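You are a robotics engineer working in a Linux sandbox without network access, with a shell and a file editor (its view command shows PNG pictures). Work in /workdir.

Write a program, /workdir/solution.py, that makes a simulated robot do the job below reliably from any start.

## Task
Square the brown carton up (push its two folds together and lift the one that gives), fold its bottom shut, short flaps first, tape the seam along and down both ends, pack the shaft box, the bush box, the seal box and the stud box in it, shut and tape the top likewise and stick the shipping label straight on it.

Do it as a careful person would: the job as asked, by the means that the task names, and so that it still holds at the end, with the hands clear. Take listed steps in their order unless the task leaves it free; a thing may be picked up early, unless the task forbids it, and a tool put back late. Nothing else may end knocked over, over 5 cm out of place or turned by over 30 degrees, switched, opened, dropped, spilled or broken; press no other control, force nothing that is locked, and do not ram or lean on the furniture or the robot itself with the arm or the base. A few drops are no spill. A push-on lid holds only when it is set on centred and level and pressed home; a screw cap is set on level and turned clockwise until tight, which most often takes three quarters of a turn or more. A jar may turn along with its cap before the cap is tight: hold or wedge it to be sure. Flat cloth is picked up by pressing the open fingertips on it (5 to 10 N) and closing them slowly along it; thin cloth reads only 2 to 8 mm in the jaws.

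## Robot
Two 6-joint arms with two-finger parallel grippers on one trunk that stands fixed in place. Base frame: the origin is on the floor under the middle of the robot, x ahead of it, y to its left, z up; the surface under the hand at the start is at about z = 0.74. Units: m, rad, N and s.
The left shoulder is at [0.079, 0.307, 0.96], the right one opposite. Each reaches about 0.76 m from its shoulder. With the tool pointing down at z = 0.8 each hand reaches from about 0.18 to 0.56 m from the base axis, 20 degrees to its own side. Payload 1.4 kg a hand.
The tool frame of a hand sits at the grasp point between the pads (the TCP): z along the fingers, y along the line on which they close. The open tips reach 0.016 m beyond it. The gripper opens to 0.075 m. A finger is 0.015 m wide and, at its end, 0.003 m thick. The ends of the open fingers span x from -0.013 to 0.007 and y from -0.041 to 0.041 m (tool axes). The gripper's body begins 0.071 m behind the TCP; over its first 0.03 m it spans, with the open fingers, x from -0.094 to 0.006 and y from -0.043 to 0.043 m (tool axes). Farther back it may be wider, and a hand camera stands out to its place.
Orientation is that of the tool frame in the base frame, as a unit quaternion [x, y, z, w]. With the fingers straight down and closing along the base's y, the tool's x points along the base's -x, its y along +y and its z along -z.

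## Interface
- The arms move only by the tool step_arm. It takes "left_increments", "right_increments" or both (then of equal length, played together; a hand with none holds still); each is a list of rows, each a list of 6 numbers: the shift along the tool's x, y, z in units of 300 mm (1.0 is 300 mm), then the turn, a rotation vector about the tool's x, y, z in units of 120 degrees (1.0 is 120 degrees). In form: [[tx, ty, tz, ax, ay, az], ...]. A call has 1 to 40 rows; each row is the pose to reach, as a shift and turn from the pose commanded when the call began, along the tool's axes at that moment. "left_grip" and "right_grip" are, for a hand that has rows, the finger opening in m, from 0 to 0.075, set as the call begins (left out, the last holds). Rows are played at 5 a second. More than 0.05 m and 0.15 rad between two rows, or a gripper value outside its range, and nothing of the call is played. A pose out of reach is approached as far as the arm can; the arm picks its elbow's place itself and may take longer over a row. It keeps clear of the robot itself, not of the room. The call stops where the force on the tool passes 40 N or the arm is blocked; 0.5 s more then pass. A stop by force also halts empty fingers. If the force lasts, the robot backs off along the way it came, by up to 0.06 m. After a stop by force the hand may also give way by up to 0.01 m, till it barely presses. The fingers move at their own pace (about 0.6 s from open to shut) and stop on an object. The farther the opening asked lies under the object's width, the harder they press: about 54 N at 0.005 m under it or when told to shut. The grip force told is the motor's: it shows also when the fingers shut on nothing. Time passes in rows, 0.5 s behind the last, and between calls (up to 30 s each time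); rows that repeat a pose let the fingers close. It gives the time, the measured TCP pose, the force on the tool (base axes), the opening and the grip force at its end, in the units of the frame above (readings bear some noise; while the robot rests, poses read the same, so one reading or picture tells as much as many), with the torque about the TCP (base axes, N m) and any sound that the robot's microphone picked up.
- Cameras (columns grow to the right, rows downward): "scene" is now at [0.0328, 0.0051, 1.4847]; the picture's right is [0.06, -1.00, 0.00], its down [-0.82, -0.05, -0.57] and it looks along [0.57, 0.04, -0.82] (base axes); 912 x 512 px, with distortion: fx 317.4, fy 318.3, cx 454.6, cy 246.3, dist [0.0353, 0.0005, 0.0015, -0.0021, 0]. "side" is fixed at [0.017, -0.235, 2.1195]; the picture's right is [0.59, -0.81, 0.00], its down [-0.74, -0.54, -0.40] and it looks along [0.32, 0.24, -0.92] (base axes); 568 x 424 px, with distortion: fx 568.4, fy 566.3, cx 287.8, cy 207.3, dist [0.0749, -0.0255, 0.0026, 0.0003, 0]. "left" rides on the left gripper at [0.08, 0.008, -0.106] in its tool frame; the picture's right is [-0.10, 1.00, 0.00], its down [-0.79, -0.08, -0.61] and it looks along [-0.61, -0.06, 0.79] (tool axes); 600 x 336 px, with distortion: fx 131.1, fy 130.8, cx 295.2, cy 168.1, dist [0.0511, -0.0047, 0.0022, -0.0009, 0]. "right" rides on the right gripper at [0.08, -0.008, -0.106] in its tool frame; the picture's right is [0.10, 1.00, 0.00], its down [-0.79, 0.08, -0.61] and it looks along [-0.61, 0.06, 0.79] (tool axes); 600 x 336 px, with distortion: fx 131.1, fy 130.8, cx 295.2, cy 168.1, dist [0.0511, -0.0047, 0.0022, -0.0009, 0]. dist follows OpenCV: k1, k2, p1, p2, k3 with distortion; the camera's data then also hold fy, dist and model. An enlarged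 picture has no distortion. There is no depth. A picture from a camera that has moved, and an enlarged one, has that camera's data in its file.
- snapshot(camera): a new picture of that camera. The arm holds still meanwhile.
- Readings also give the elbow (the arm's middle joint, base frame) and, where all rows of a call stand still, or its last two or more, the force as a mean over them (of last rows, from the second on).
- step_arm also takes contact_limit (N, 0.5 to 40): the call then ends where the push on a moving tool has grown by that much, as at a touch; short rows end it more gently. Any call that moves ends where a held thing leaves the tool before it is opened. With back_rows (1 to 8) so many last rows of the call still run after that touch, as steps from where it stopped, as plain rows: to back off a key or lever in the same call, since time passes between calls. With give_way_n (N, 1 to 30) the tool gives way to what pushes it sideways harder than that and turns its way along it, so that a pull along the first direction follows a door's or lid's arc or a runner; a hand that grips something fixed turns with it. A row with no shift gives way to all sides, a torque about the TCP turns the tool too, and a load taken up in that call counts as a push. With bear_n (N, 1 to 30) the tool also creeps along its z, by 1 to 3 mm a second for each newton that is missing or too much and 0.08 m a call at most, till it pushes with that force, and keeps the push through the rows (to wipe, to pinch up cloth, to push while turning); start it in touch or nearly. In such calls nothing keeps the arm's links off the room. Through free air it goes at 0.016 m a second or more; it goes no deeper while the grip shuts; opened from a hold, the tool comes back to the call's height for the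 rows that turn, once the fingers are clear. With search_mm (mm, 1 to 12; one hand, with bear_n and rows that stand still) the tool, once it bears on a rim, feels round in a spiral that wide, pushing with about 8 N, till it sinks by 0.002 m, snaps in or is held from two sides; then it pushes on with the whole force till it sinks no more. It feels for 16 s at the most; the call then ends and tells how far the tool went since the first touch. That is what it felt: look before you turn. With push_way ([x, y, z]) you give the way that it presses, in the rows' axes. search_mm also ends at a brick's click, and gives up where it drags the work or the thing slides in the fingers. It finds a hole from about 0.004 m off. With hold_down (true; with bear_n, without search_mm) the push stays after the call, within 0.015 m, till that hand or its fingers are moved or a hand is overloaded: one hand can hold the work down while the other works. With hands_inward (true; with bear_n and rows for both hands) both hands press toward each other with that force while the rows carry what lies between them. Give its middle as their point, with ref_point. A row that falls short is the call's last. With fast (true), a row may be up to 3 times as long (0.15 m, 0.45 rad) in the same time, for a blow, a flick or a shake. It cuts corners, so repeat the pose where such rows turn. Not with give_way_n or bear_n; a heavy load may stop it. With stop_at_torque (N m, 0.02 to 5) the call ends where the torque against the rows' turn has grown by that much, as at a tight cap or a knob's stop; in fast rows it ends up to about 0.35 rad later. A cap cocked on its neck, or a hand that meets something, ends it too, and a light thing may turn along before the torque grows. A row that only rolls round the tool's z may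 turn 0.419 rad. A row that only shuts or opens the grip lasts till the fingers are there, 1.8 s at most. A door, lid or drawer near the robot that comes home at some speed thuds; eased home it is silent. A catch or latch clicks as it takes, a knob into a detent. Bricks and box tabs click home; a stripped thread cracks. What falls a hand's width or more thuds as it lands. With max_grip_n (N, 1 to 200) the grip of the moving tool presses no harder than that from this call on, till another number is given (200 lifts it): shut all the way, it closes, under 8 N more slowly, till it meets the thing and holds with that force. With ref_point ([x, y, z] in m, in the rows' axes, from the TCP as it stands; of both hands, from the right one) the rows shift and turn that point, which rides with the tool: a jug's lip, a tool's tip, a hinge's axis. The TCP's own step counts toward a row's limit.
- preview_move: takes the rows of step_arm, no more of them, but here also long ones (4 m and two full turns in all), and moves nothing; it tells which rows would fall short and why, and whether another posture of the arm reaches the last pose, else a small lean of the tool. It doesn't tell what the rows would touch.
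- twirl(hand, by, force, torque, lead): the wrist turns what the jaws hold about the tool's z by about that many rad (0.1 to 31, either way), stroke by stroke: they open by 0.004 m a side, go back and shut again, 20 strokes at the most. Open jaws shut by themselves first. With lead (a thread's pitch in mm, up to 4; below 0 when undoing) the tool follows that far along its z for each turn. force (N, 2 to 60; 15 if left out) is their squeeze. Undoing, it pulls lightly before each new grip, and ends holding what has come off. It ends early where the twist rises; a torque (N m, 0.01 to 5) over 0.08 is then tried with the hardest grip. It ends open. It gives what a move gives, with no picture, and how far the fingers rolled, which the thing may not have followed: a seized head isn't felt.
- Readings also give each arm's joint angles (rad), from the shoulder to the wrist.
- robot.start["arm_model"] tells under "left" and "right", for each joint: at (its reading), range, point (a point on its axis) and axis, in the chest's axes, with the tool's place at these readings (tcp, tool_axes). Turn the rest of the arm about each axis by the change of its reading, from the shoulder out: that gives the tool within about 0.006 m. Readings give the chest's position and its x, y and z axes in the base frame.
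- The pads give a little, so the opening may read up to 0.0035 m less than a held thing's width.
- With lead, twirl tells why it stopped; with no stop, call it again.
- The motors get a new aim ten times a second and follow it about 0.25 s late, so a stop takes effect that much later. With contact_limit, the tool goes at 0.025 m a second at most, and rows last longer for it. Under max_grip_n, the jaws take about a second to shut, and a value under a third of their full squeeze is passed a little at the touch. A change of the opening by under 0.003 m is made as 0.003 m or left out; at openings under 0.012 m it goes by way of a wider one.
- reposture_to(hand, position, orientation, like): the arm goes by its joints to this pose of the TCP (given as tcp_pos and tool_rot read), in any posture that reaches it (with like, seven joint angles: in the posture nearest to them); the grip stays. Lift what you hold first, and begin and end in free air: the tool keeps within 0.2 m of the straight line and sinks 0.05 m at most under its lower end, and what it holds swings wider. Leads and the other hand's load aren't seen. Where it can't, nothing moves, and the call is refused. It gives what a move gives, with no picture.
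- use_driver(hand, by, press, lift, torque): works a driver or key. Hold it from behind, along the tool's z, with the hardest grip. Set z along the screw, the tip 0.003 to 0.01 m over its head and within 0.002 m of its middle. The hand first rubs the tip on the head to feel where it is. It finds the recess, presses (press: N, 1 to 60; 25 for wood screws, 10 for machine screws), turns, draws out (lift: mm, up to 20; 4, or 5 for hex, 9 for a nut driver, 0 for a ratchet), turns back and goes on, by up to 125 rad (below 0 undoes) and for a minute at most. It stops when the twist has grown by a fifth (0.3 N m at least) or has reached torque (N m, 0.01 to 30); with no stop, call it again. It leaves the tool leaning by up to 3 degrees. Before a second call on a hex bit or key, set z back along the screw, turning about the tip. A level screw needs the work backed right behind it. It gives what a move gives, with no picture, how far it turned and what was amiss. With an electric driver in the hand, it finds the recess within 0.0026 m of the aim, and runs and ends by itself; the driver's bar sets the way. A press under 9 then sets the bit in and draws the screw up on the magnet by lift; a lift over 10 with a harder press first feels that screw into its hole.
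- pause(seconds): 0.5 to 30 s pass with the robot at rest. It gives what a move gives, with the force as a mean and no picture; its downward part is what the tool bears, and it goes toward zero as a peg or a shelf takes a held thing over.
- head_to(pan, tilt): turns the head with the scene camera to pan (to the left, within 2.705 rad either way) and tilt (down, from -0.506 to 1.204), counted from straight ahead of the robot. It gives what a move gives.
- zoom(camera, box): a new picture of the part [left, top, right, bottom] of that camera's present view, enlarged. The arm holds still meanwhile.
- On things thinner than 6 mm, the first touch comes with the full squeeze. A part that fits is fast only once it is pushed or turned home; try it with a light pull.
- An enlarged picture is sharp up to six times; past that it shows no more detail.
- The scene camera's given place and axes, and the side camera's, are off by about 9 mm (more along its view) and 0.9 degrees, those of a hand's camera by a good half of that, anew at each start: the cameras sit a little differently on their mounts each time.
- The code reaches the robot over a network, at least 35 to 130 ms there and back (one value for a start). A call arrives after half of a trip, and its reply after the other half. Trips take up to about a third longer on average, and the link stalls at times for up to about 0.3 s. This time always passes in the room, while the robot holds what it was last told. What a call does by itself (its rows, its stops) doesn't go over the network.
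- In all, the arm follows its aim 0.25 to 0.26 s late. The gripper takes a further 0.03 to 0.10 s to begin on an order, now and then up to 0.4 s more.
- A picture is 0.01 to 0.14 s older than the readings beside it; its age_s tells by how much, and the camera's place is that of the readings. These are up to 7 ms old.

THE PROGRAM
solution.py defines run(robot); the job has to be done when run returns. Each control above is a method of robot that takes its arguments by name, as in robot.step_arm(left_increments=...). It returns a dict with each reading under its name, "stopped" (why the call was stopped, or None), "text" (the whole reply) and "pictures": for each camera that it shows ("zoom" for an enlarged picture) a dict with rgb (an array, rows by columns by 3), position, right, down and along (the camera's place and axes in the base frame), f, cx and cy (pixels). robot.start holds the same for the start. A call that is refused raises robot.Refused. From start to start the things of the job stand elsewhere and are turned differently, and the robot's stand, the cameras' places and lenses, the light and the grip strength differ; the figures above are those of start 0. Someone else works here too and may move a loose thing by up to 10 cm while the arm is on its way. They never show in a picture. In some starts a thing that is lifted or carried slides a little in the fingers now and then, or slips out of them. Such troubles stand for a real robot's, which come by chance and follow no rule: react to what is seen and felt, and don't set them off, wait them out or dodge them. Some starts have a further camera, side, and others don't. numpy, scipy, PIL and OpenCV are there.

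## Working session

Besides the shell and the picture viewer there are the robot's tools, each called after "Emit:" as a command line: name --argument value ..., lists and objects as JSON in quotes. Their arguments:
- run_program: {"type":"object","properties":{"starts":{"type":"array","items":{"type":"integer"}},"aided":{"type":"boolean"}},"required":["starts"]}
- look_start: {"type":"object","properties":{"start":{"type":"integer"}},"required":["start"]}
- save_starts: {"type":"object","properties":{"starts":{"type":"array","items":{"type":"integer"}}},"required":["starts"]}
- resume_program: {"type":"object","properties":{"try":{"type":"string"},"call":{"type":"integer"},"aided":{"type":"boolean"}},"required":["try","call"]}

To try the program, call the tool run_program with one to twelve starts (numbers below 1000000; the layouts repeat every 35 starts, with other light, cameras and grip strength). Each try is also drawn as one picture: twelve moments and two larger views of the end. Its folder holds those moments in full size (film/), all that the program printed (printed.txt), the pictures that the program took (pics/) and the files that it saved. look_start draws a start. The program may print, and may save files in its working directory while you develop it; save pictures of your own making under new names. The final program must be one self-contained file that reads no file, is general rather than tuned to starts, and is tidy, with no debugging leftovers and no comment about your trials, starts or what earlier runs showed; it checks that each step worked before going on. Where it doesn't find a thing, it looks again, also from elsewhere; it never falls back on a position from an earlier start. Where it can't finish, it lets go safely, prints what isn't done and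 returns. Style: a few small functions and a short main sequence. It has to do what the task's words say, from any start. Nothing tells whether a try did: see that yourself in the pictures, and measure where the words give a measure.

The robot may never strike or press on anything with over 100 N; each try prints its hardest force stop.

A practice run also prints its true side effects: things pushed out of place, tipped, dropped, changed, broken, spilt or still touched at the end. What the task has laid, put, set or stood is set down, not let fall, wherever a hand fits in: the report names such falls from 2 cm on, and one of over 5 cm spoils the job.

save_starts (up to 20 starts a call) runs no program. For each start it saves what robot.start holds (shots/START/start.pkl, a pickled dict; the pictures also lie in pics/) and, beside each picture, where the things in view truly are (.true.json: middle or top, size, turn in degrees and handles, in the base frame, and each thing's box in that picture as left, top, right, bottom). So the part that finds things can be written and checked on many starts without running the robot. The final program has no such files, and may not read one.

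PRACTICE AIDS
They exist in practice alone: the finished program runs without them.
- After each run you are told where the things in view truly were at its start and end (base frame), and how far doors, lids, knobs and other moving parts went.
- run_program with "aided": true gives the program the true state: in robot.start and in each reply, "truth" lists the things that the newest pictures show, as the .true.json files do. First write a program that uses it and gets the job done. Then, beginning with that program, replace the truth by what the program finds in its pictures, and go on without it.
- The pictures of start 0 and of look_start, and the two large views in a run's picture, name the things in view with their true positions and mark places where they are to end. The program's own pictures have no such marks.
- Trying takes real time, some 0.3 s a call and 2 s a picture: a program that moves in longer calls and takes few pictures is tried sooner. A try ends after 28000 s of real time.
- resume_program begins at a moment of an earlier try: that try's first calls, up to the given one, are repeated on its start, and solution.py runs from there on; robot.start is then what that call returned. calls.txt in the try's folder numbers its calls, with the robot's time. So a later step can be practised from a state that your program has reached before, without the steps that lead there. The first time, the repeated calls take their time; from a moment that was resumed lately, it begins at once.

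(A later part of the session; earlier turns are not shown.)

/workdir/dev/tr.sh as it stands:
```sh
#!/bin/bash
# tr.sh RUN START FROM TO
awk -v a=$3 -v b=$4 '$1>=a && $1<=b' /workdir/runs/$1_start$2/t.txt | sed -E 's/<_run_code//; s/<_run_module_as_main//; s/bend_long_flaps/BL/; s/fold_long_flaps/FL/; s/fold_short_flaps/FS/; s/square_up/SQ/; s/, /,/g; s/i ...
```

View /workdir/runs/081_start40/film.png

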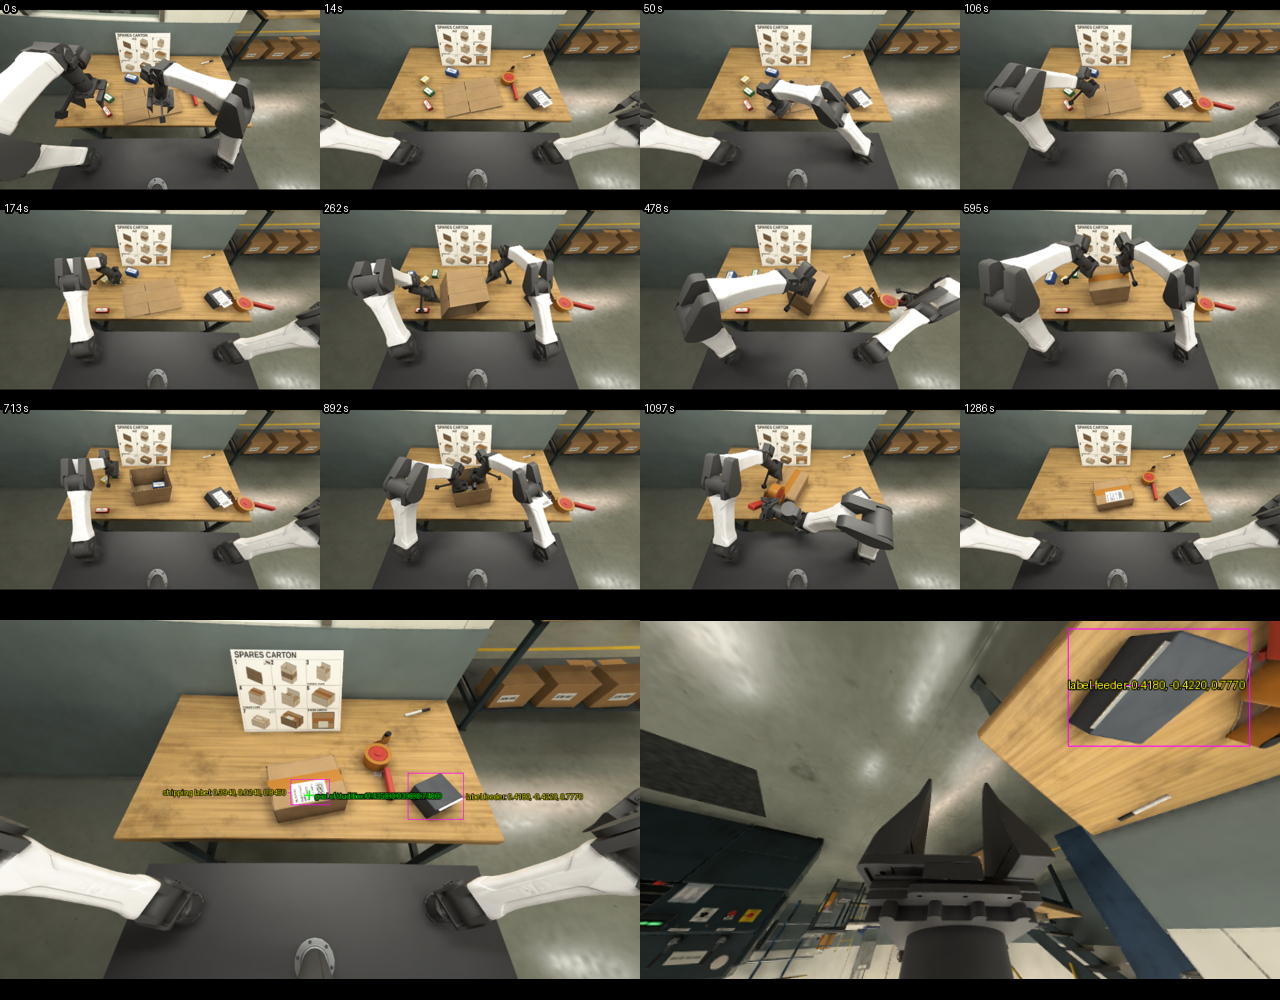

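```bash
cd /workdir; for s in 35 47 69; do echo "#### $s"; awk '/^== 3/,0' runs/081_start$s/o.txt | grep -v "match\|^roll\| bend\|roller\|^  *File\|^  *\^\|^  *~" | grep -v "^[a-z]* box (" | cut -c1-200; done
```

```text
#### 35
== 3 squaring the carton: call 162 t 182 cpu 26 real 784
tube (0.408 0.142 13) 2.0 off [-0.6 -0.3  0.   0.7] -1.0
tube (0.408 0.142 13) 2.0 off [-0.6 -0.4  0.   0.6] -0.7
left in the way []
tube (0.408 0.142 13) 2.0 off [-0.8 -1.6  0.   0.6] -0.3
hover 0.003990097423302695 -0.0008000000000000212 0.739768067411687
crack 8.8 -7.8
crack 26.6 -10.2
crack 39.4 -21.5
crack 60.7 -50.4
lift 75 87.3 [-0.006  0.011  0.011] [0.    0.    0.001] 0.306
lift 105 111.6 [-0.006  0.007  0.004] [-0.     0.001  0.002] 0.244
lift 120 125.0 [-0.007  0.008  0.004] [-0.     0.001  0.002] 0.207
lift 130 135.0 [-0.006  0.004  0.005] [-0.     0.002  0.002] 0.185
tube (0.404 0.149 14) 93.7 off [-3.  -3.3  0.  -0.1] 0.5
== 4 turning it bottom up: call 197 t 256 cpu 28 real 1100
tube (0.404 0.149 14) 93.7 off [-3.2 -3.2  0.  -0.3] 0.3
turn 1 0.006538867751500388 {'right': -90, 'left': -60}
 turning (array([ 0.005, -0.001,  0.115]), 93, 'axis', array([-1.   , -0.005,  0.   ]), [array([ 0.005,  0.123, -0.004]), array([ 0.004, -0.124, -0.005])])
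 turning (array([0.009, 0.   , 0.187]), 90, 'axis', array([-0.673, -0.019,  0.739]), [array([ 0.002,  0.123, -0.005]), array([ 0.005, -0.122, -0.008])])
 turning (array([ 0.007, -0.001,  0.161]), 89, 'axis', array([-0.039,  0.01 ,  0.999]), [array([-0.002,  0.123, -0.004]), array([ 0.   , -0.123, -0.009])])
 turning (array([ 0.007, -0.002,  0.136]), 89, 'axis', array([0., 0., 1.]), [array([-0.002,  0.123,  0.001]), array([-0.   , -0.124, -0.005])])
== 5 folding the short bottom flaps: call 210 t 277 cpu 29 real 1196
carton bottom open (0.458 0.120 14) 0.876 89 off [0.5 0.2 0.  1.6] {'far': 0, 'left': 0, 'right': 0} [1, 3, 4, 1]
carton bottom open (0.458 0.120 14) 0.876 89 off [ 0.6 -0.9  0.   1.6] {'far': 0, 'left': 0, 'right': 0} [0, 4, 4, 1]
carton bottom open (0.462 0.107 4) 0.876 81 off [-1.3 -2.1  0.   1. ] {'far': 0, 'near': 0, 'left': 2, 'right': 0} [2, 6, 3, 2]
carton bottom open (0.465 0.118 4) 0.876 71 off [  5.5 -15.6   0.    1.8] {'far': 1, 'near': 0, 'left': 2, 'right': 0} [-8, 1, 9, 2]
    C, angles = on_bench(rig, end), rig.flaps
    return C if rate_bench(rig, C) > 0.003 or rig.flaps['left'] > 76 else swing_to(rig, end, rig.places['bench'])
    C = find_carton(rig, end + ' open')
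    if abs(f['s'] - 90) > 16 or (abs(f['a'][2]) > 0.95) != (shape != 'tipped'): raise Trouble('carton truly in a wrong state')
<run_path>.Trouble: carton truly in a wrong state

#### 47
== 3 squaring the carton: call 177 t 214 cpu 24 real 870
tube (0.363 0.156 13) 2.0 off [ 1.4 -0.8  0.   0.3] -0.1
tube (0.363 0.156 13) 2.0 off [ 1.5 -1.4  0.   0.2] 0.1
left in the way []
tube (0.371 0.151 13) 2.0 off [ 1.7 -2.6  0.   0.4] -0.4
left in the way []
tube (0.371 0.151 13) 2.0 off [ 1.7 -3.2  0.   0.2] 0.3
hover -0.0033099025766972785 -0.001800000000000022 0.7350842613990334
crack 12.9 -6.6
crack 28.7 -9.7
crack 40.5 -19.8
crack 59.5 -45.1
lift 75 80.0 [-0.003  0.01   0.021] [-0.003 -0.001 -0.005] 0.316
lift 105 107.3 [-0.003  0.013  0.019] [-0.005 -0.002 -0.005] 0.255
lift 120 120.7 [-0.008  0.014  0.021] [-0.002  0.    -0.006] 0.221
lift 130 131.4 [-0.009  0.016  0.021] [-0.003  0.    -0.007] 0.194
tube (0.378 0.133 12) 87.8 off [ 0.6 -6.7  0.  -0.2] 1.3
== 4 turning it bottom up: call 236 t 322 cpu 29 real 1322
tube (0.378 0.133 12) 87.8 off [-7.4 41.5  0.   0.6] -14.6
  VISION BAD tube 237
turn 1 0.010256474169487384 {'right': -75, 'left': -60}
 turning (array([-0.001, -0.005,  0.108]), 90, 'axis', array([-1.  , -0.  ,  0.01]), [array([ 0.001,  0.117, -0.006]), array([ 0.001, -0.114, -0.005])])
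 turning (array([0.032, 0.003, 0.151]), 84, 'axis', array([-0.999, -0.03 ,  0.01 ]), [array([-0.002,  0.117, -0.005]), array([-0.002, -0.112, -0.01 ])])
 turning (array([0.021, 0.012, 0.121]), 74, 'axis', array([-0.937, -0.082,  0.339]), [array([-0.002,  0.117,  0.006]), array([-0.006, -0.114, -0.005])])
 turning (array([0.033, 0.009, 0.098]), 72, 'axis', array([-0.992, -0.118,  0.04 ]), [array([0.   , 0.117, 0.007]), array([-0.005, -0.117, -0.004])])
== 5 folding the short bottom flaps: call 249 t 344 cpu 30 real 1438
carton bottom open (0.449 0.041 12) 0.827 77 off [-53.4 -19.4   0.    0.6] {'near': 0, 'left': 0, 'right': 0} [16, 15, -4, 89]
Traceback (most recent call last):
<run_path>.Trouble: carton truly in a wrong state

#### 69
== 3 squaring the carton: call 179 t 279 cpu 25 real 1047
tube (0.395 0.169 19) 2.0 off [-0.6 -2.8  0.   0.1] 0.4
tube (0.395 0.169 19) 2.0 off [-1.1  3.4  0.   0.2] -0.6
left in the way []
tube (0.395 0.169 19) 2.0 off [-2.8  2.6  0.   0.4] 0.2
left in the way []
tube (0.394 0.168 19) 2.0 off [-2.8  2.2  0.   0.8] 0.1
left in the way []
tube (0.394 0.168 19) 2.0 off [-2.3  2.1  0.   0.7] 0.4
left in the way []
tube (0.394 0.168 19) 2.0 off [-0.9  3.   0.   0.4] -0.3
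  STOP 230 stopped in row 25 (right hand): the force on the tool passed its limit at 40 N (the readings are fro []
  STOP 232 stopped in row 5 (right hand): the force on the tool passed its limit at 40 N (the readings are from []
  STOP 234 stopped in row 4 (right hand): the force on the tool passed its limit at 40 N (the readings are from []
Traceback (most recent call last):
<run_path>.Trouble: an arm was stopped on its way

  STOP 237 stopped in row 4 (right hand): the force on the tool passed its limit at 40 N (the readings are from []
```

```bash
cd /workdir; grep "STOP 23" runs/081_start69/o.txt | cut -c1-200; sed -n '228,238p' runs/081_start69/calls.txt | cut -c1-200; dev/tr.sh 081 69 222 240 200; awk '/^== 2/,/^== 3/' runs/081_start69/o.txt | grep -v match | cut -c1-150 | head -70; python3 mont.py 2>&1 | head -3; cat mont.py
```

```text
  STOP 230 stopped in row 25 (right hand): the force on the tool passed its limit at 40 N (the readings are fro []
  STOP 232 stopped in row 5 (right hand): the force on the tool passed its limit at 40 N (the readings are from []
  STOP 234 stopped in row 4 (right hand): the force on the tool passed its limit at 40 N (the readings are from []
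  STOP 237 stopped in row 4 (right hand): the force on the tool passed its limit at 40 N (the readings are from []
228 362.5 s zoom
229 365.9 s step_arm
230 372.0 s step_arm
231 372.8 s reposture_to
232 374.4 s step_arm
233 375.2 s reposture_to
234 376.5 s step_arm
235 376.5 s snapshot
236 378.1 s step_arm
237 379.9 s step_arm
238 380.7 s reposture_to
223 362 travel<retire<sightings C[423,86,748]/19/90  L[-28,586,245]F[0,0,0]o0
229 366 travel<meet_folds<crack_open C[423,86,748]/19/90 bw=178 L[2,227,37]F[0,-1,-1]o0
230 372 travel<meet_folds<crack_open C[427,83,748]/20/90 bw=178 R[43,-177,42]F[-13,-12,3]o5   stopped in row 25 (right hand): the force on the tool passed its limit
232 374 travel<meet_folds<crack_open C[426,87,748]/23/90 bw=178 R[20,-204,19]F[-10,-7,7]o6   stopped in row 5 (right hand): the force on the tool passed its limit
234 376 travel<meet_folds<crack_open C[426,87,748]/23/90 bw=178 R[13,-226,13]F[-7,-2,7]o6   stopped in row 4 (right hand): the force on the tool passed its limit
236 378 shift<withdraw<let_go C[426,87,748]/23/90 bw=178 L[12,226,86]F[0,1,1]o0
237 380 shift<withdraw<let_go C[426,87,748]/23/90 bw=178 R[29,-227,31]F[-6,-2,7]o6   stopped in row 4 (right hand): the force on the tool passed its limit
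239 384 travel<retire<withdraw C[426,87,748]/23/90 bw=178 L[8,589,243]F[0,0,1]o0
== 2 clearing the table: call 72 t 112 cpu 6 real 392
tube (0.530 0.253 0) 2.0 off [-1.6 -2.6  0.   0.3] 0.8
shaft box (0.573 0.582 147) 0 off [0.1 1.  0.  0. ]
bush box (0.428 0.486 -124) 0 off [-0.1 -0.7  0.  -2. ]
seal box (0.309 0.415 -13) 0 off [-0.5 -0.4  0.  -0.5]
stud box (0.330 0.513 50) 0 off [-1.4 -0.2  0.   1. ]
left in the way []
tube (0.399 0.183 21) 2.0 off [-3.3  1.9  0.   0.8] 0.5
shaft box (0.573 0.582 147) 0 off [0.1 1.  0.  0. ]
bush box (0.428 0.486 -124) 0 off [-0.6 -0.7  0.  -1.5]
seal box (0.309 0.415 -13) 0 off [-0.5 -0.4  0.  -0.5]
stud box (0.330 0.513 50) 0 off [-1.4  0.4  0.   1. ]
left in the way []
tube (0.396 0.170 19) 2.0 off [-2.4  2.9  0.   0.8] -0.1
shaft box (0.573 0.582 147) 0 off [0.1 1.  0.  0. ]
bush box (0.428 0.486 -124) 0 off [-0.6 -0.7  0.  -1.5]
seal box (0.309 0.415 -13) 0 off [-0.5 -0.4  0.  -0.5]
stud box (0.330 0.513 50) 0 off [-1.4  0.4  0.   1. ]
left in the way []
tube (0.395 0.169 19) 2.0 off [-2.2  3.4  0.   0.5] -0.4
shaft box (0.573 0.582 147) 0 off [ 0.1  1.   0.  -1. ]
bush box (0.428 0.486 -124) 0 off [-0.6 -0.7  0.  -1.5]
seal box (0.309 0.415 -13) 0 off [-0.5 -0.4  0.  -0.5]
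stud box (0.330 0.513 50) 0 off [-1.4  0.4  0.   1. ]
has_moved bush box False 1
shaft box (0.573 0.582 147) 0 off [0.1 1.  0.  0. ]
bush box (0.451 0.494 88) 0 off [-1.   0.3  0.  -0.5]
seal box (0.309 0.415 -13) 0 off [-0.5 -0.4  0.  -0.5]
stud box (0.330 0.513 50) 0 off [-1.4  0.4  0.   1. ]
has_moved stud box False 2
shaft box (0.573 0.582 147) 0 off [0.1 1.  0.  0. ]
bush box (0.451 0.494 88) 0 off [-0.4  0.3  0.  -0.5]
seal box (0.309 0.415 -13) 0 off [-0.5 -0.4  0.  -0.5]
stud box (0.280 0.573 29) 0 off [-0.5 -0.3  0.   0. ]
has_moved seal box True 1
  VISION BAD moved 154
shaft box (0.573 0.582 147) 0 off [0.1 1.  0.  0. ]
bush box (0.451 0.494 88) 0 off [-0.4  0.3  0.   1.5]
seal box (0.309 0.415 -13) 0 off [-0.5 -0.4  0.  -0.5]
stud box (0.280 0.573 29) 0 off [-1.  -0.3  0.   0.5]
has_moved seal box False 1
shaft box (0.573 0.582 147) 0 off [0.1 1.  0.  0. ]
bush box (0.451 0.494 88) 0 off [-0.4  0.3  0.   1.5]
seal box (0.499 0.401 -61) 0 off [0.4 1.3 0.  0.5]
stud box (0.280 0.573 29) 0 off [-1.  -0.3  0.   0.5]
left in the way []
tube (0.395 0.169 19) 2.0 off [-0.2 -3.   0.  -0. ] 0.6
== 3 squaring the carton: call 179 t 279 cpu 25 real 1047
Traceback (most recent call last):
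  File "/workdir/mont.py", line 12, in <module>
    mont(sys.argv[4:],sys.argv[1],int(sys.argv[2]),float(sys.argv[3]))
import sys
from PIL import Image
def mont(files,out,cols=2,scale=1.0):
    ims=[Image.open(f).convert('RGB') for f in files]
    if scale!=1: ims=[i.resize((int(i.width*scale),int(i.height*scale)),Image.LANCZOS) for i in ims]
    W=max(i.width for i in ims);H=max(i.height for i in ims)
    rows=(len(ims)+cols-1)//cols
    m=Image.new('RGB',(W*cols,H*rows))
    for k,i in enumerate(ims): m.paste(i,((k%cols)*W,(k//cols)*H))
    m.save(out)
if __name__=='__main__':
    mont(sys.argv[4:],sys.argv[1],int(sys.argv[2]),float(sys.argv[3]))
```

View /workdir/runs/081_start69/fail3.png

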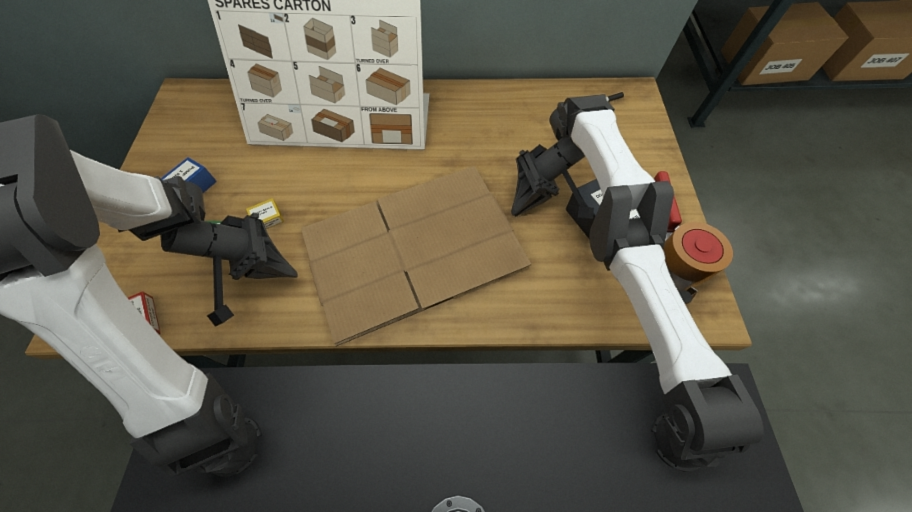

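```bash
cd /workdir && wc -l src/*.py && cat src/a_kin.py src/b_rig.py
```

```text
   290 src/a_kin.py
   183 src/b_rig.py
    55 src/c_things.py
   601 src/d_see.py
  1122 src/e_job.py
  2251 total
"""Squares a flat carton, tapes its bottom, packs four boxes, tapes its top and labels it."""
import re
from collections import namedtuple
from itertools import islice

import cv2
import numpy as np
from scipy import ndimage
from scipy.optimize import least_squares
from scipy.spatial.transform import Rotation

# ---------------------------------------------------------------- geometry

X, Y, Z = np.eye(3)
TABLE = 0.74
HANDS = ('left', 'right')
SIGN = {'left': 1, 'right': -1}


class Trouble(Exception):
    """A step did not work."""


class Slipped(Trouble):
    """A thing has left the jaws."""

    def __init__(self, name):
        super().__init__(f'the {name} slipped from the fingers')
        self.name = name


def unit(v):
    return np.asarray(v, float) / np.linalg.norm(v)


def turn(axis, degrees):
    return Rotation.from_rotvec(np.radians(degrees) * unit(axis)).as_matrix()


def pose(p=(0, 0, 0), R=np.eye(3)):
    T = np.eye(4)
    T[:3, :3], T[:3, 3] = R, p
    return T


def flat(x, y, yaw, z=TABLE):
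    return pose([x, y, z], turn(Z, yaw))


def yaw_of(T):
    return np.degrees(np.arctan2(T[1, 0], T[0, 0]))


def wrap(degrees, period=360):
    return (degrees + period / 2) % period - period / 2


def put(T, points):
    return np.asarray(points, float) @ T[:3, :3].T + T[:3, 3]


def moved(T, shift):
    return pose(T[:3, 3] + shift, T[:3, :3])


def backed(T, distance):
    return moved(T, -distance * T[:3, 2])


def axes(z, x):
    z = unit(z)
    x = unit(x - np.dot(x, z) * z)
    return np.column_stack([x, np.cross(z, x), z])


def aim(azimuth, lean=0, side=0, roll=0):
    """Tool pointing down, then leant toward the azimuth, with the camera on the other side, and toward its left."""
    return turn(Z, azimuth) @ turn(X, side) @ turn(Y, -lean) @ axes(-Z, -X) @ turn(Z, roll)


def tip(p, R):
    """Tool pose with the fingertips at p."""
    return pose(np.asarray(p, float) - 0.016 * R[:, 2], R)


def tip_of(T):
    return put(T, 0.016 * Z)


def gap(A, B):
    return np.linalg.norm(A[:3, 3] - B[:3, 3]), Rotation.from_matrix(A[:3, :3].T @ B[:3, :3]).magnitude()


def near(A, B, distance, degrees):
    return gap(A, B)[0] < distance and gap(A, B)[1] < np.radians(degrees)


def between(A, B, s):
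    step = Rotation.from_matrix(A[:3, :3].T @ B[:3, :3]).as_rotvec()
    return pose(A[:3, 3] + s * (B[:3, 3] - A[:3, 3]), A[:3, :3] @ Rotation.from_rotvec(s * step).as_matrix())


# ---------------------------------------------------------------- the arms

LOW = np.array([-1.9, -1.536, 0.44, -1.536, -1.536, -2.059])
HIGH = np.array([1.9, 2.059, 3.054, 1.536, 1.536, 2.059])
STIFFNESS = np.array([80., 80, 80, 10, 10, 10])
UPPER, FORE, CRANK, WRIST, PALM = 0.264, 0.2522, 0.2402, 0.0739, np.array([0.044, 0, 0.1664])


def shoulder(hand):
    return np.array([0.06, 0.3 * SIGN[hand], 0.96])


def joints(hand, T):
    """Joint angles for a tool pose; out of reach, those of the stretched arm."""
    p = put(T, -PALM) - shoulder(hand)
    yaw = np.arctan2(p[1], p[0])
    x, _, z = (turn(Z, -np.degrees(yaw)) @ T[:3, :3]).T
    pitch = (np.arctan2(z[0], z[2]) + 0.5) % (2 * np.pi) - 0.5
    r, h = np.hypot(p[0], p[1]) - 0.02 - WRIST * np.sin(pitch), p[2] - WRIST * np.cos(pitch)
    c = np.clip((r * r + h * h - UPPER ** 2 - FORE ** 2) / (2 * UPPER * FORE), -1, 1)
    lift = np.arctan2(r, h) - np.arctan2(FORE * np.sqrt(1 - c * c), UPPER + FORE * c)
    elbow = np.arccos(c) + CRANK
    x0 = np.array([np.cos(pitch), 0, -np.sin(pitch)])
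    roll = np.arctan2(np.cross(x0, x) @ z, x0 @ x)
    return np.array([yaw, lift, elbow, pitch - lift - elbow, np.arcsin(np.clip(z[1], -1, 1)), roll])


def margin(hand, poses):
    """Least distance of the joints from their limits over these poses."""
    q = np.array([joints(hand, T) for T in np.reshape(poses, (-1, 4, 4))])
    return min((q - LOW).min(), (HIGH - q).min())


def chain(hand, q):
    """Shoulder, elbow, both wrist points and the wrist's motor, and the tool pose, for rows of joint angles."""
    yaw, lift, elbow, pitch, swing, roll = np.atleast_2d(q).T
    out = np.column_stack([np.cos(yaw), np.sin(yaw), 0 * yaw])
    points = [shoulder(hand) + 0.02 * out]
    for length, a in ((UPPER, lift), (FORE, lift + elbow - CRANK), (WRIST, lift + elbow + pitch),
                      (0.056, lift + elbow + pitch - np.pi / 2)):
        points.append(points[-1] + length * (np.sin(a)[:, None] * out + np.cos(a)[:, None] * Z))
    R = (Rotation.from_euler('ZYX', np.column_stack([yaw, lift + elbow + pitch, -swing]))
         * Rotation.from_rotvec(roll[:, None] * Z)).as_matrix()
    T = np.tile(np.eye(4), (len(yaw), 1, 1))
    T[:, :3, :3], T[:, :3, 3] = R, points[3] + R @ PALM
    return np.stack(points, 1), T


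def tool(hand, q):
    return chain(hand, q)[1][0]


def within(hand, T):
    """The pose T or, where a joint would pass its limit, the nearest one that has the fingertips in the same place."""
    def miss(q):
        S = tool(hand, q)
        return np.r_[30 * (tip_of(S) - tip_of(T)), Rotation.from_matrix(S[:3, :3].T @ T[:3, :3]).as_rotvec()]

    if margin(hand, T) > 0.015:
        return T
    return tool(hand, least_squares(miss, np.clip(joints(hand, T), LOW + 0.03, HIGH - 0.03), bounds=(LOW + 0.02, HIGH - 0.02), max_nfev=20).x)


def jacobian(hand, q, point):
    T = chain(hand, np.vstack([q, q + 1e-5 * np.eye(6)]))[1]
    places = (T @ np.linalg.inv(T[0]) @ np.r_[point, 1])[:, :3]
    return (places[1:] - places[0]).T / 1e-5


def lead_for(hand, T, force, point=None):
    """How far the commands of the soft joints must lead for the hand to push with this force."""
    return jacobian(hand, joints(hand, T), tip_of(T) if point is None else point).T @ force / STIFFNESS


def force_of(hand, T, lead, point=None):
    weight = np.array([1, 1, 1, 3, 3, 3.])
    J = jacobian(hand, joints(hand, T), tip_of(T) if point is None else point)
    return np.linalg.lstsq(J.T * weight[:, None], STIFFNESS * lead * weight, rcond=None)[0]


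def leading(hand, T, lead):
    """The command that is ahead of T by this lead, but not so far that the arm counts as blocked."""
    q = joints(hand, T)
    return tool(hand, np.clip(q + lead * min(1, 0.115 / (gap(tool(hand, q + lead), T)[0] + 1e-9)), LOW + 0.02, HIGH - 0.02))


def pushing(hand, T, force):
    """The command under which the hand stands at T and pushes with this force."""
    T = within(hand, T)
    return leading(hand, T, lead_for(hand, T, force))


# ---------------------------------------------------------------- keeping clear

def rod(a, b, radius, count):
    """Balls (x, y, z, radius) in a row."""
    return np.c_[np.linspace(a, b, count), np.full(count, radius)]


def hand_balls(opening):
    balls = [rod([x, -0.027, -0.084], [x, 0.027, -0.084], 0.017, 3) for x in (-0.01, -0.044, -0.078)]
    balls += [rod([-0.044, 0, -0.12], [-0.044, 0, -0.15], 0.032, 2), rod([0.01, 0, -0.128], [0.06, 0, -0.125], 0.009, 4),
              rod([0.09, 0, -0.123], [0.09, 0, -0.123], 0.02, 1)]
    for side in (1, -1):
        near, far = side * (opening / 2 + 0.002), side * (opening / 2 + 0.011)
        balls += [rod([0, near, 0.011], [-0.002, far, -0.06], 0.005, 6),
                  rod([-0.004, near, 0.011], [-0.079, far, -0.063], 0.005, 7)]
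    return np.vstack(balls)


def arm_balls(hand, q, riding):
    """Balls of the arm and of all that rides with its tool, for rows of joint angles."""
    points, T = chain(hand, q)
    parts = []
    for link, radius, shares in ((0, 0.045, (0.4, 0.6, 0.8, 1)), (1, 0.04, (0.15, 0.3, 0.45, 0.6, 0.75, 0.9)), (2, 0.038, (0, 0.5, 1)),
                                 (3, 0.033, (1,))):
        for s in shares:
            parts.append(np.c_[points[:, link] + s * (points[:, link + 1] - points[:, link]), np.full(len(T), radius)])
    carried = np.einsum('nij,bj->nbi', T[:, :3, :3], riding[:, :3]) + T[:, None, :3, 3]
    radii = np.broadcast_to(riding[:, 3:], carried.shape[:2] + (1,))
    return np.concatenate([np.stack(parts, 1), np.concatenate([carried, radii], 2)], 1)


def block(T, low, high):
    """An obstacle that spans from low to high in the frame T."""
    return T @ pose(np.add(low, high) / 2), np.subtract(high, low) / 2


def clearance(balls, blocks, others=None):
    """Least free distance of each row of balls."""
    least = np.full(len(balls), 1.0)
    for T, half in blocks:
        d = np.abs((balls[..., :3] - T[:3, 3]) @ T[:3, :3]) - half
        d = np.linalg.norm(np.maximum(d, 0), axis=-1) + np.minimum(d.max(-1), 0) - balls[..., 3]
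        least = np.minimum(least, d.min(1))
    if others is not None:
        a, b = balls[..., :3], others[:, :3]
        d = np.sqrt(np.abs((a * a).sum(-1)[..., None] + (b * b).sum(-1) - 2 * a @ b.T))
        least = np.minimum(least, (d - balls[..., 3:] - others[:, 3]).min((1, 2)))
    return least


BODY = [block(pose(), [-0.07, -0.41, 0.8], [0.175, 0.41, 0.89]), block(pose(), [-0.07, -0.04, 0.8], [0.01, 0.04, 1.5])]
LEVER = np.array([0.45, 0.45, 0.35, 0.25, 0.2, 0.12])


def route(start, goal, clear):
    """Joint angles to pass from start to goal; clear tells the free distance for rows of them."""
    ends = np.array([start, goal])
    at_ends, room = clear(ends) - 0.002, 0.03

    def length(a, b):
        return np.linalg.norm((a - b) * LEVER, axis=-1)

    def free(a, b):
        q = np.linspace(a, b, int(length(a, b) / 0.012) + 2)
        return (clear(q) >= np.minimum(room, (at_ends + 0.1 * length(q[:, None], ends)).min(1))).all()

    if free(start, goal):
        return [goal]
    chance = np.random.default_rng(0)
    trees = [[[start]], [[goal]]]
    for n in range(4000):
        room = 0.03 - 0.006 * (n // 900)
        mine, other = trees[n % 2], trees[1 - n % 2]
        spread = chance.choice([0.03, 0.07, 0.15])
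        q = np.clip(chance.choice(ends + np.outer([1, -1], goal - start) * chance.random() ** 2 / 2)
                    + chance.normal(0, spread, 6) / LEVER / 1.5, LOW + 0.08, HIGH - 0.08)
        branch = min(mine, key=lambda b: length(b[-1], q))
        if not free(branch[-1], q):
            continue
        mine.append(branch + [q])
        facing = min(other, key=lambda b: length(b[-1], q))
        if free(q, facing[-1]):
            return shortened((mine[-1] + facing[::-1])[::1 - 2 * (n % 2)], free)[1:]
    log('no way', start, goal, at_ends)
    raise Trouble('the arm found no free way')


def shortened(path, free):
    for _ in range(3):
        path = [path[0]] + [q for a, b in zip(path, path[1:]) for q in np.linspace(a, b, 4)[1:]]
        kept, i = [path[0]], 0
        while i < len(path) - 1:
            i = next((k for k in range(len(path) - 1, i + 1, -1) if free(path[i], path[k])), i + 1)
            kept.append(path[i])
        path = kept[::-1]
    return path[::-1]


# ---------------------------------------------------------------- moving

NOTHING = np.zeros((0, 4))


def increments(steps):
    return np.c_[steps[:, :3, 3] / 0.3, Rotation.from_matrix(steps[:, :3, :3]).as_rotvec() / np.radians(120)].tolist()


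class Rig:
    """The robot, with what it was last told and what is known of the room."""

    def __init__(self, robot):
        self.robot, self.now = robot, dict(robot.start)
        self.told = {hand: self.at(hand) for hand in HANDS}
        self.lead = {hand: np.zeros(6) for hand in HANDS}
        self.load = {hand: NOTHING for hand in HANDS}
        self.blocks, self.places, self.holds, self.grasps, self.missed, self.heard = {}, {}, {}, {}, {}, ''
        self.mount, self.grey, self.head, self.adrift = np.eye(4), np.zeros(3), None, set(HANDS)

    def call(self, name, **arguments):
        reply = getattr(self.robot, name)(**arguments)
        self.now.update(reply)
        self.heard += str(reply.get('heard') or '')
        return reply

    def at(self, hand):
        return pose(self.now[hand + '_tcp_pos'], Rotation.from_quat(self.now[hand + '_tool_rot']).as_matrix())

    def opening(self, hand):
        return self.now[hand + '_opening']

    def force(self, hand, point=None):
        """The hand's push, reckoned from how far it lags behind its command."""
        return force_of(hand, self.at(hand), joints(hand, self.told[hand]) - joints(hand, self.at(hand)), point)

    def play(self, rows, grip=None, **options):
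        """Runs the hands through their rows of poses; False if they were stopped."""
        count = max(map(len, rows.values()))
        for first in range(0, count, 40):
            arguments = dict(options)
            for hand, poses in rows.items():
                poses = (poses + poses[-1:] * count)[first:min(count, first + 40)]
                arguments[hand + '_increments'] = increments(np.linalg.inv(self.told[hand]) @ np.array(poses))
                if first == 0 and hand in (grip or {}):
                    arguments[hand + '_grip'] = float(grip[hand])
                self.told[hand] = poses[-1]
            reply = self.call('step_arm', **arguments)
            stopped = reply['stopped'] or any('out of reach' in key for key in reply)
            if stopped:
                self.told.update({hand: self.at(hand) for hand in rows})
                self.adrift = set(HANDS)
            self.check_holds()
            if stopped:
                row = re.search(r'row (\d+)', reply['stopped'] or '')
                done = first + int(row[1]) - 1 if row else count - 1
                self.rest = reply['stopped'] and {hand: (poses + poses[-1:] * count)[done:count] for hand, poses in rows.items()}
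                return False
        return True

    def check_holds(self):
        for hand in self.holds:
            if self.opening(hand) < 0.012:
                self.load[hand] = NOTHING
                raise Slipped(self.holds.pop(hand))

    def insist(self, goals, step, grip=None):
        """A move that goes on where a stop has cut it short, as card that slips along the fingers does."""
        return self.move(goals, step, grip) or any(self.rest and self.move(self.rest, 1.5 * step) for _ in range(3))

    def move(self, goals, step=0.025, grip=None, wait=0, **options):
        """Straight moves through the poses that goals gives for each hand, the hands in step."""
        goals = {hand: [self.told[hand]] + [within(hand, T) for T in np.reshape(poses, (-1, 4, 4))] for hand, poses in goals.items()}
        rows = {hand: [] for hand in goals}
        for legs in zip(*(zip(poses, poses[1:]) for poses in goals.values())):
            count = int(max(max(d / step, a / min(0.12, 6 * step)) for d, a in (gap(*leg) for leg in legs))) + 1
            for hand, leg in zip(goals, legs):
                rows[hand] += [between(*leg, (i + 1) / count) for i in range(count)]
        return self.play({hand: poses + poses[-1:] * wait for hand, poses in rows.items()}, grip, **options)

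    def shift(self, step=0.02, **shifts):
        """Moves hands from where they truly are, which ends any push."""
        for hand in shifts:
            self.lead[hand] = np.zeros(6)
        self.move({hand: [self.at(hand), moved(self.at(hand), shift)] for hand, shift in shifts.items()}, step)

    def grip(self, hand, opening, force=200):
        self.play({hand: [self.told[hand]] * (3 if force == 200 else 7)}, {hand: opening}, max_grip_n=force)
        return self.opening(hand)

    def level(self, hand, T):
        """The pose T at the height of what the hand bears on."""
        return moved(T, np.clip(tip_of(self.at(hand))[2] - tip_of(T)[2], -0.02, 0.02) * Z)

    def track(self, goals, cap=8, tries=1, step=0.02, grip=None, push=None):
        """Goes through the poses with the commands leading by the push and by the arms' lag, up to cap newtons more."""
        for poses in zip(*(np.reshape(poses, (-1, 4, 4)) for poses in goals.values())):
            aims = {hand: within(hand, T) for hand, T in zip(goals, poses)}
            for _ in range(tries):
                self.move({hand: leading(hand, T, self.lead[hand] + lead_for(hand, T, (push or {}).get(hand, 0 * Z))) for hand, T in aims.items()}, step, grip)
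                for hand, T in aims.items():
                    lead = self.lead[hand] + joints(hand, T) - joints(hand, self.at(hand))
                    self.lead[hand] = lead * min(1, cap / (np.linalg.norm(force_of(hand, T, lead)) + 1e-9))
                if max(gap(self.at(hand), T)[0] for hand, T in aims.items()) < 0.003:
                    break

    def riding(self, hand, opening=None):
        return np.vstack([hand_balls(self.opening(hand) if opening is None else opening), self.load[hand]])

    def obstacles(self, ignore=()):
        return BODY + [b for name, blocks in self.blocks.items() if name not in ignore for b in blocks]

    def rate(self, hand, poses, ignore=(), opening=0.0, load=NOTHING):
        """Least room to spare over these poses, in m; a tenth of a radian in a joint counts as 0.01."""
        q = np.array([joints(hand, T) for T in np.reshape(poses, (-1, 4, 4))])
        spare = 0.1 * min((q - LOW).min(), (HIGH - q).min())
        if spare < -0.012:
            return spare
        riding = np.vstack([hand_balls(opening), load])
        return min(spare, clearance(arm_balls(hand, q, riding), self.obstacles(ignore)).min())

    def anchor(self, hand):
        """Tells the hand where it is, since its command is not known exactly after a stop."""
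        T = self.at(hand)
        try:
            self.call('reposture_to', hand=hand, position=T[:3, 3].tolist(), orientation=Rotation.from_matrix(T[:3, :3]).as_quat().tolist(),
                      like=list(self.now[hand + '_joint angles']))
        except self.robot.Refused as refusal:
            log('refused', refusal)
            return
        self.told[hand] = T
        self.adrift.discard(hand)

    def allows(self, hand, T):
        """Whether the robot itself lets the hand come to this pose from ahead and above."""
        steps = np.linalg.inv(self.told[hand]) @ np.array([moved(T, [0.1, 0, 0.1]), moved(T, [0.04, 0, 0.04]), T])
        return "robot's body" not in self.robot.preview_move(**{hand + '_increments': increments(steps)})['text']

    def travel(self, hand, goal, opening=None, step=0.04):
        """Goes round everything to the goal."""
        if gap(within(hand, goal), goal)[1] > 0.35:
            raise Trouble('a place is out of reach')
        goal, other = within(hand, goal), HANDS[hand == 'left']
        others = arm_balls(other, joints(other, self.at(other)), self.riding(other))[0]
        riding, self.lead[hand] = np.vstack([self.riding(hand), self.riding(hand, opening)]), np.zeros(6)
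        for extra in (0, 0.02, 0.04):
            if hand in self.adrift:
                self.anchor(hand)
            blocks = self.obstacles() + [(T, half + extra) for T, half in BODY]
            q, rows = joints(hand, self.told[hand]), []
            for via in route(q, joints(hand, goal), lambda q: clearance(arm_balls(hand, q, riding), blocks, others)):
                probe = chain(hand, np.linspace(q, via, 21))[1]
                count = int(20 * max(max(d / step, a / 0.13) for d, a in map(gap, probe, probe[1:]))) + 1
                rows += list(chain(hand, np.linspace(q, via, count + 1)[1:])[1]) + [probe[-1]]
                q = via
            if self.play({hand: rows}, None if opening is None else {hand: opening}) or gap(self.at(hand), goal)[0] < 0.015:
                return
        raise Trouble('an arm was stopped on its way')

    def retire(self, *hands):
        """Takes the hands out of the camera's way; False if they were there already."""
        away = {hand: pose([0.2, 0.63 * SIGN[hand], 1.0], aim(55 * SIGN[hand], 8)) for hand in hands or HANDS}
        away = {hand: T for hand, T in away.items() if gap(self.at(hand), T)[0] > 0.03}
        for hand, T in away.items():
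            self.travel(hand, T)
        return bool(away)

    def withdraw(self):
        """Lifts both hands off whatever they touch and takes them aside."""
        for hand in HANDS:
            if self.at(hand)[2, 3] < 0.98:
                self.shift(**{hand: 0.05 * Z})
        self.retire()


def best(options, score, least=0.002, what='room'):
    """The option with the highest score."""
    top, choice = max(((score(option), option) for option in options), key=lambda pair: pair[0], default=(-1, None))
    if top < least:
        raise Trouble(f'there is no {what}')
    return choice
```

```bash
cd /workdir && cat src/c_things.py
```

```text
# ---------------------------------------------------------------- the things

# The carton's frame lies on the table under the middle of its walls, x across it and y along its seam.
LENGTH, WIDTH, DEPTH, FLAP = 0.122, 0.087, 0.0505, 0.086   # half sizes of the walls, and a flap's length
CREASE = {'bottom': FLAP + 2 * DEPTH, 'top': 2 * DEPTH + 0.002}   # height of the long creases with that end up
BOXES = {'shaft box': (0.096, 0.052, 0.05), 'bush box': (0.072, 0.046, 0.034),
         'seal box': (0.056, 0.05, 0.026), 'stud box': (0.084, 0.032, 0.028)}
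SHAPES = {name: [([-a / 2, -b / 2, 0], [a / 2, b / 2, c])] for name, (a, b, c) in BOXES.items()}
SHAPES.update({
    'gun': [([-0.154, -0.03, 0.01], [-0.02, -0.004, 0.048]), ([-0.02, -0.05, 0], [0.096, 0.063, 0.058]),
            ([0.09, -0.064, 0], [0.154, -0.015, 0.058])],
    'feeder': [([-0.085, -0.062, 0], [0.062, 0.062, 0.077])],
    'tipped': [([-0.137, -0.125, 0], [0.137, 0.125, 0.178])]})
for end, height in CREASE.items():
    walls = ([-0.09, -0.125, 0], [0.09, 0.125, height + 0.003])
    SHAPES[end + ' shut'] = [walls]
    SHAPES[end + ' ajar'] = [(walls[0], [0.09, 0.125, height + 0.06])]
    SHAPES[end + ' open'] = [([-0.09, -0.125, 0], [0.09, 0.125, height + FLAP])]

# The gun's frame lies under its middle as it rests on its side, x from the handle toward the roller.
ROLLER, HANDLE = np.array([0.141, -0.05, 0.029]), np.array([-0.05, -0.0168, 0.025])
GUN_BALLS = np.vstack([rod([-0.14, -0.0168, 0.029], [-0.03, -0.0168, 0.029], 0.018, 6),
                       rod([0.141, -0.05, 0.013], [0.141, -0.05, 0.045], 0.0125, 3),
                       rod([0.08, -0.03, 0.013], [0.125, -0.04, 0.013], 0.012, 3)]
                      + [rod([0.04 + 0.033 * np.cos(a), 0.0075 + 0.033 * np.sin(a), 0.024],
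                             [0.04 + 0.033 * np.cos(a), 0.0075 + 0.033 * np.sin(a), 0.035], 0.024, 2)
                         for a in np.arange(8) * np.pi / 4])


def balls_of(name, T=np.eye(4)):
    """Balls that fill the gun or a box, whose frame is T."""
    if name == 'gun':
        balls = GUN_BALLS
    else:
        a, b, c = BOXES[name]
        balls = np.vstack([rod([0.012 - a / 2, y, z], [a / 2 - 0.012, y, z], 0.013, 4)
                           for y in (0.012 - b / 2, b / 2 - 0.012) for z in (0.013, c - 0.012)])
    return np.c_[put(T, balls[:, :3]), balls[:, 3]]


def note(rig, name, T, shape=None):
    """Keeps where a thing is, for the arms to go round it."""
    rig.places[name] = T
    rig.blocks[name] = [block(T, *corners) for corners in SHAPES[shape or name]]
    return T


def note_tube(rig, C, shear):
    """Keeps where the carton lies on its long wall, opened by this angle."""
    reach = 2 * WIDTH * turn(X, -shear) @ -Y
    rig.places['carton'] = C
    rig.blocks['carton'] = [block(C, [-0.137, min(0, reach[1]) - LENGTH, 0], [0.137, max(0, reach[1]) + LENGTH, max(0.014, reach[2] + 0.005)])]
    return C, shear
```

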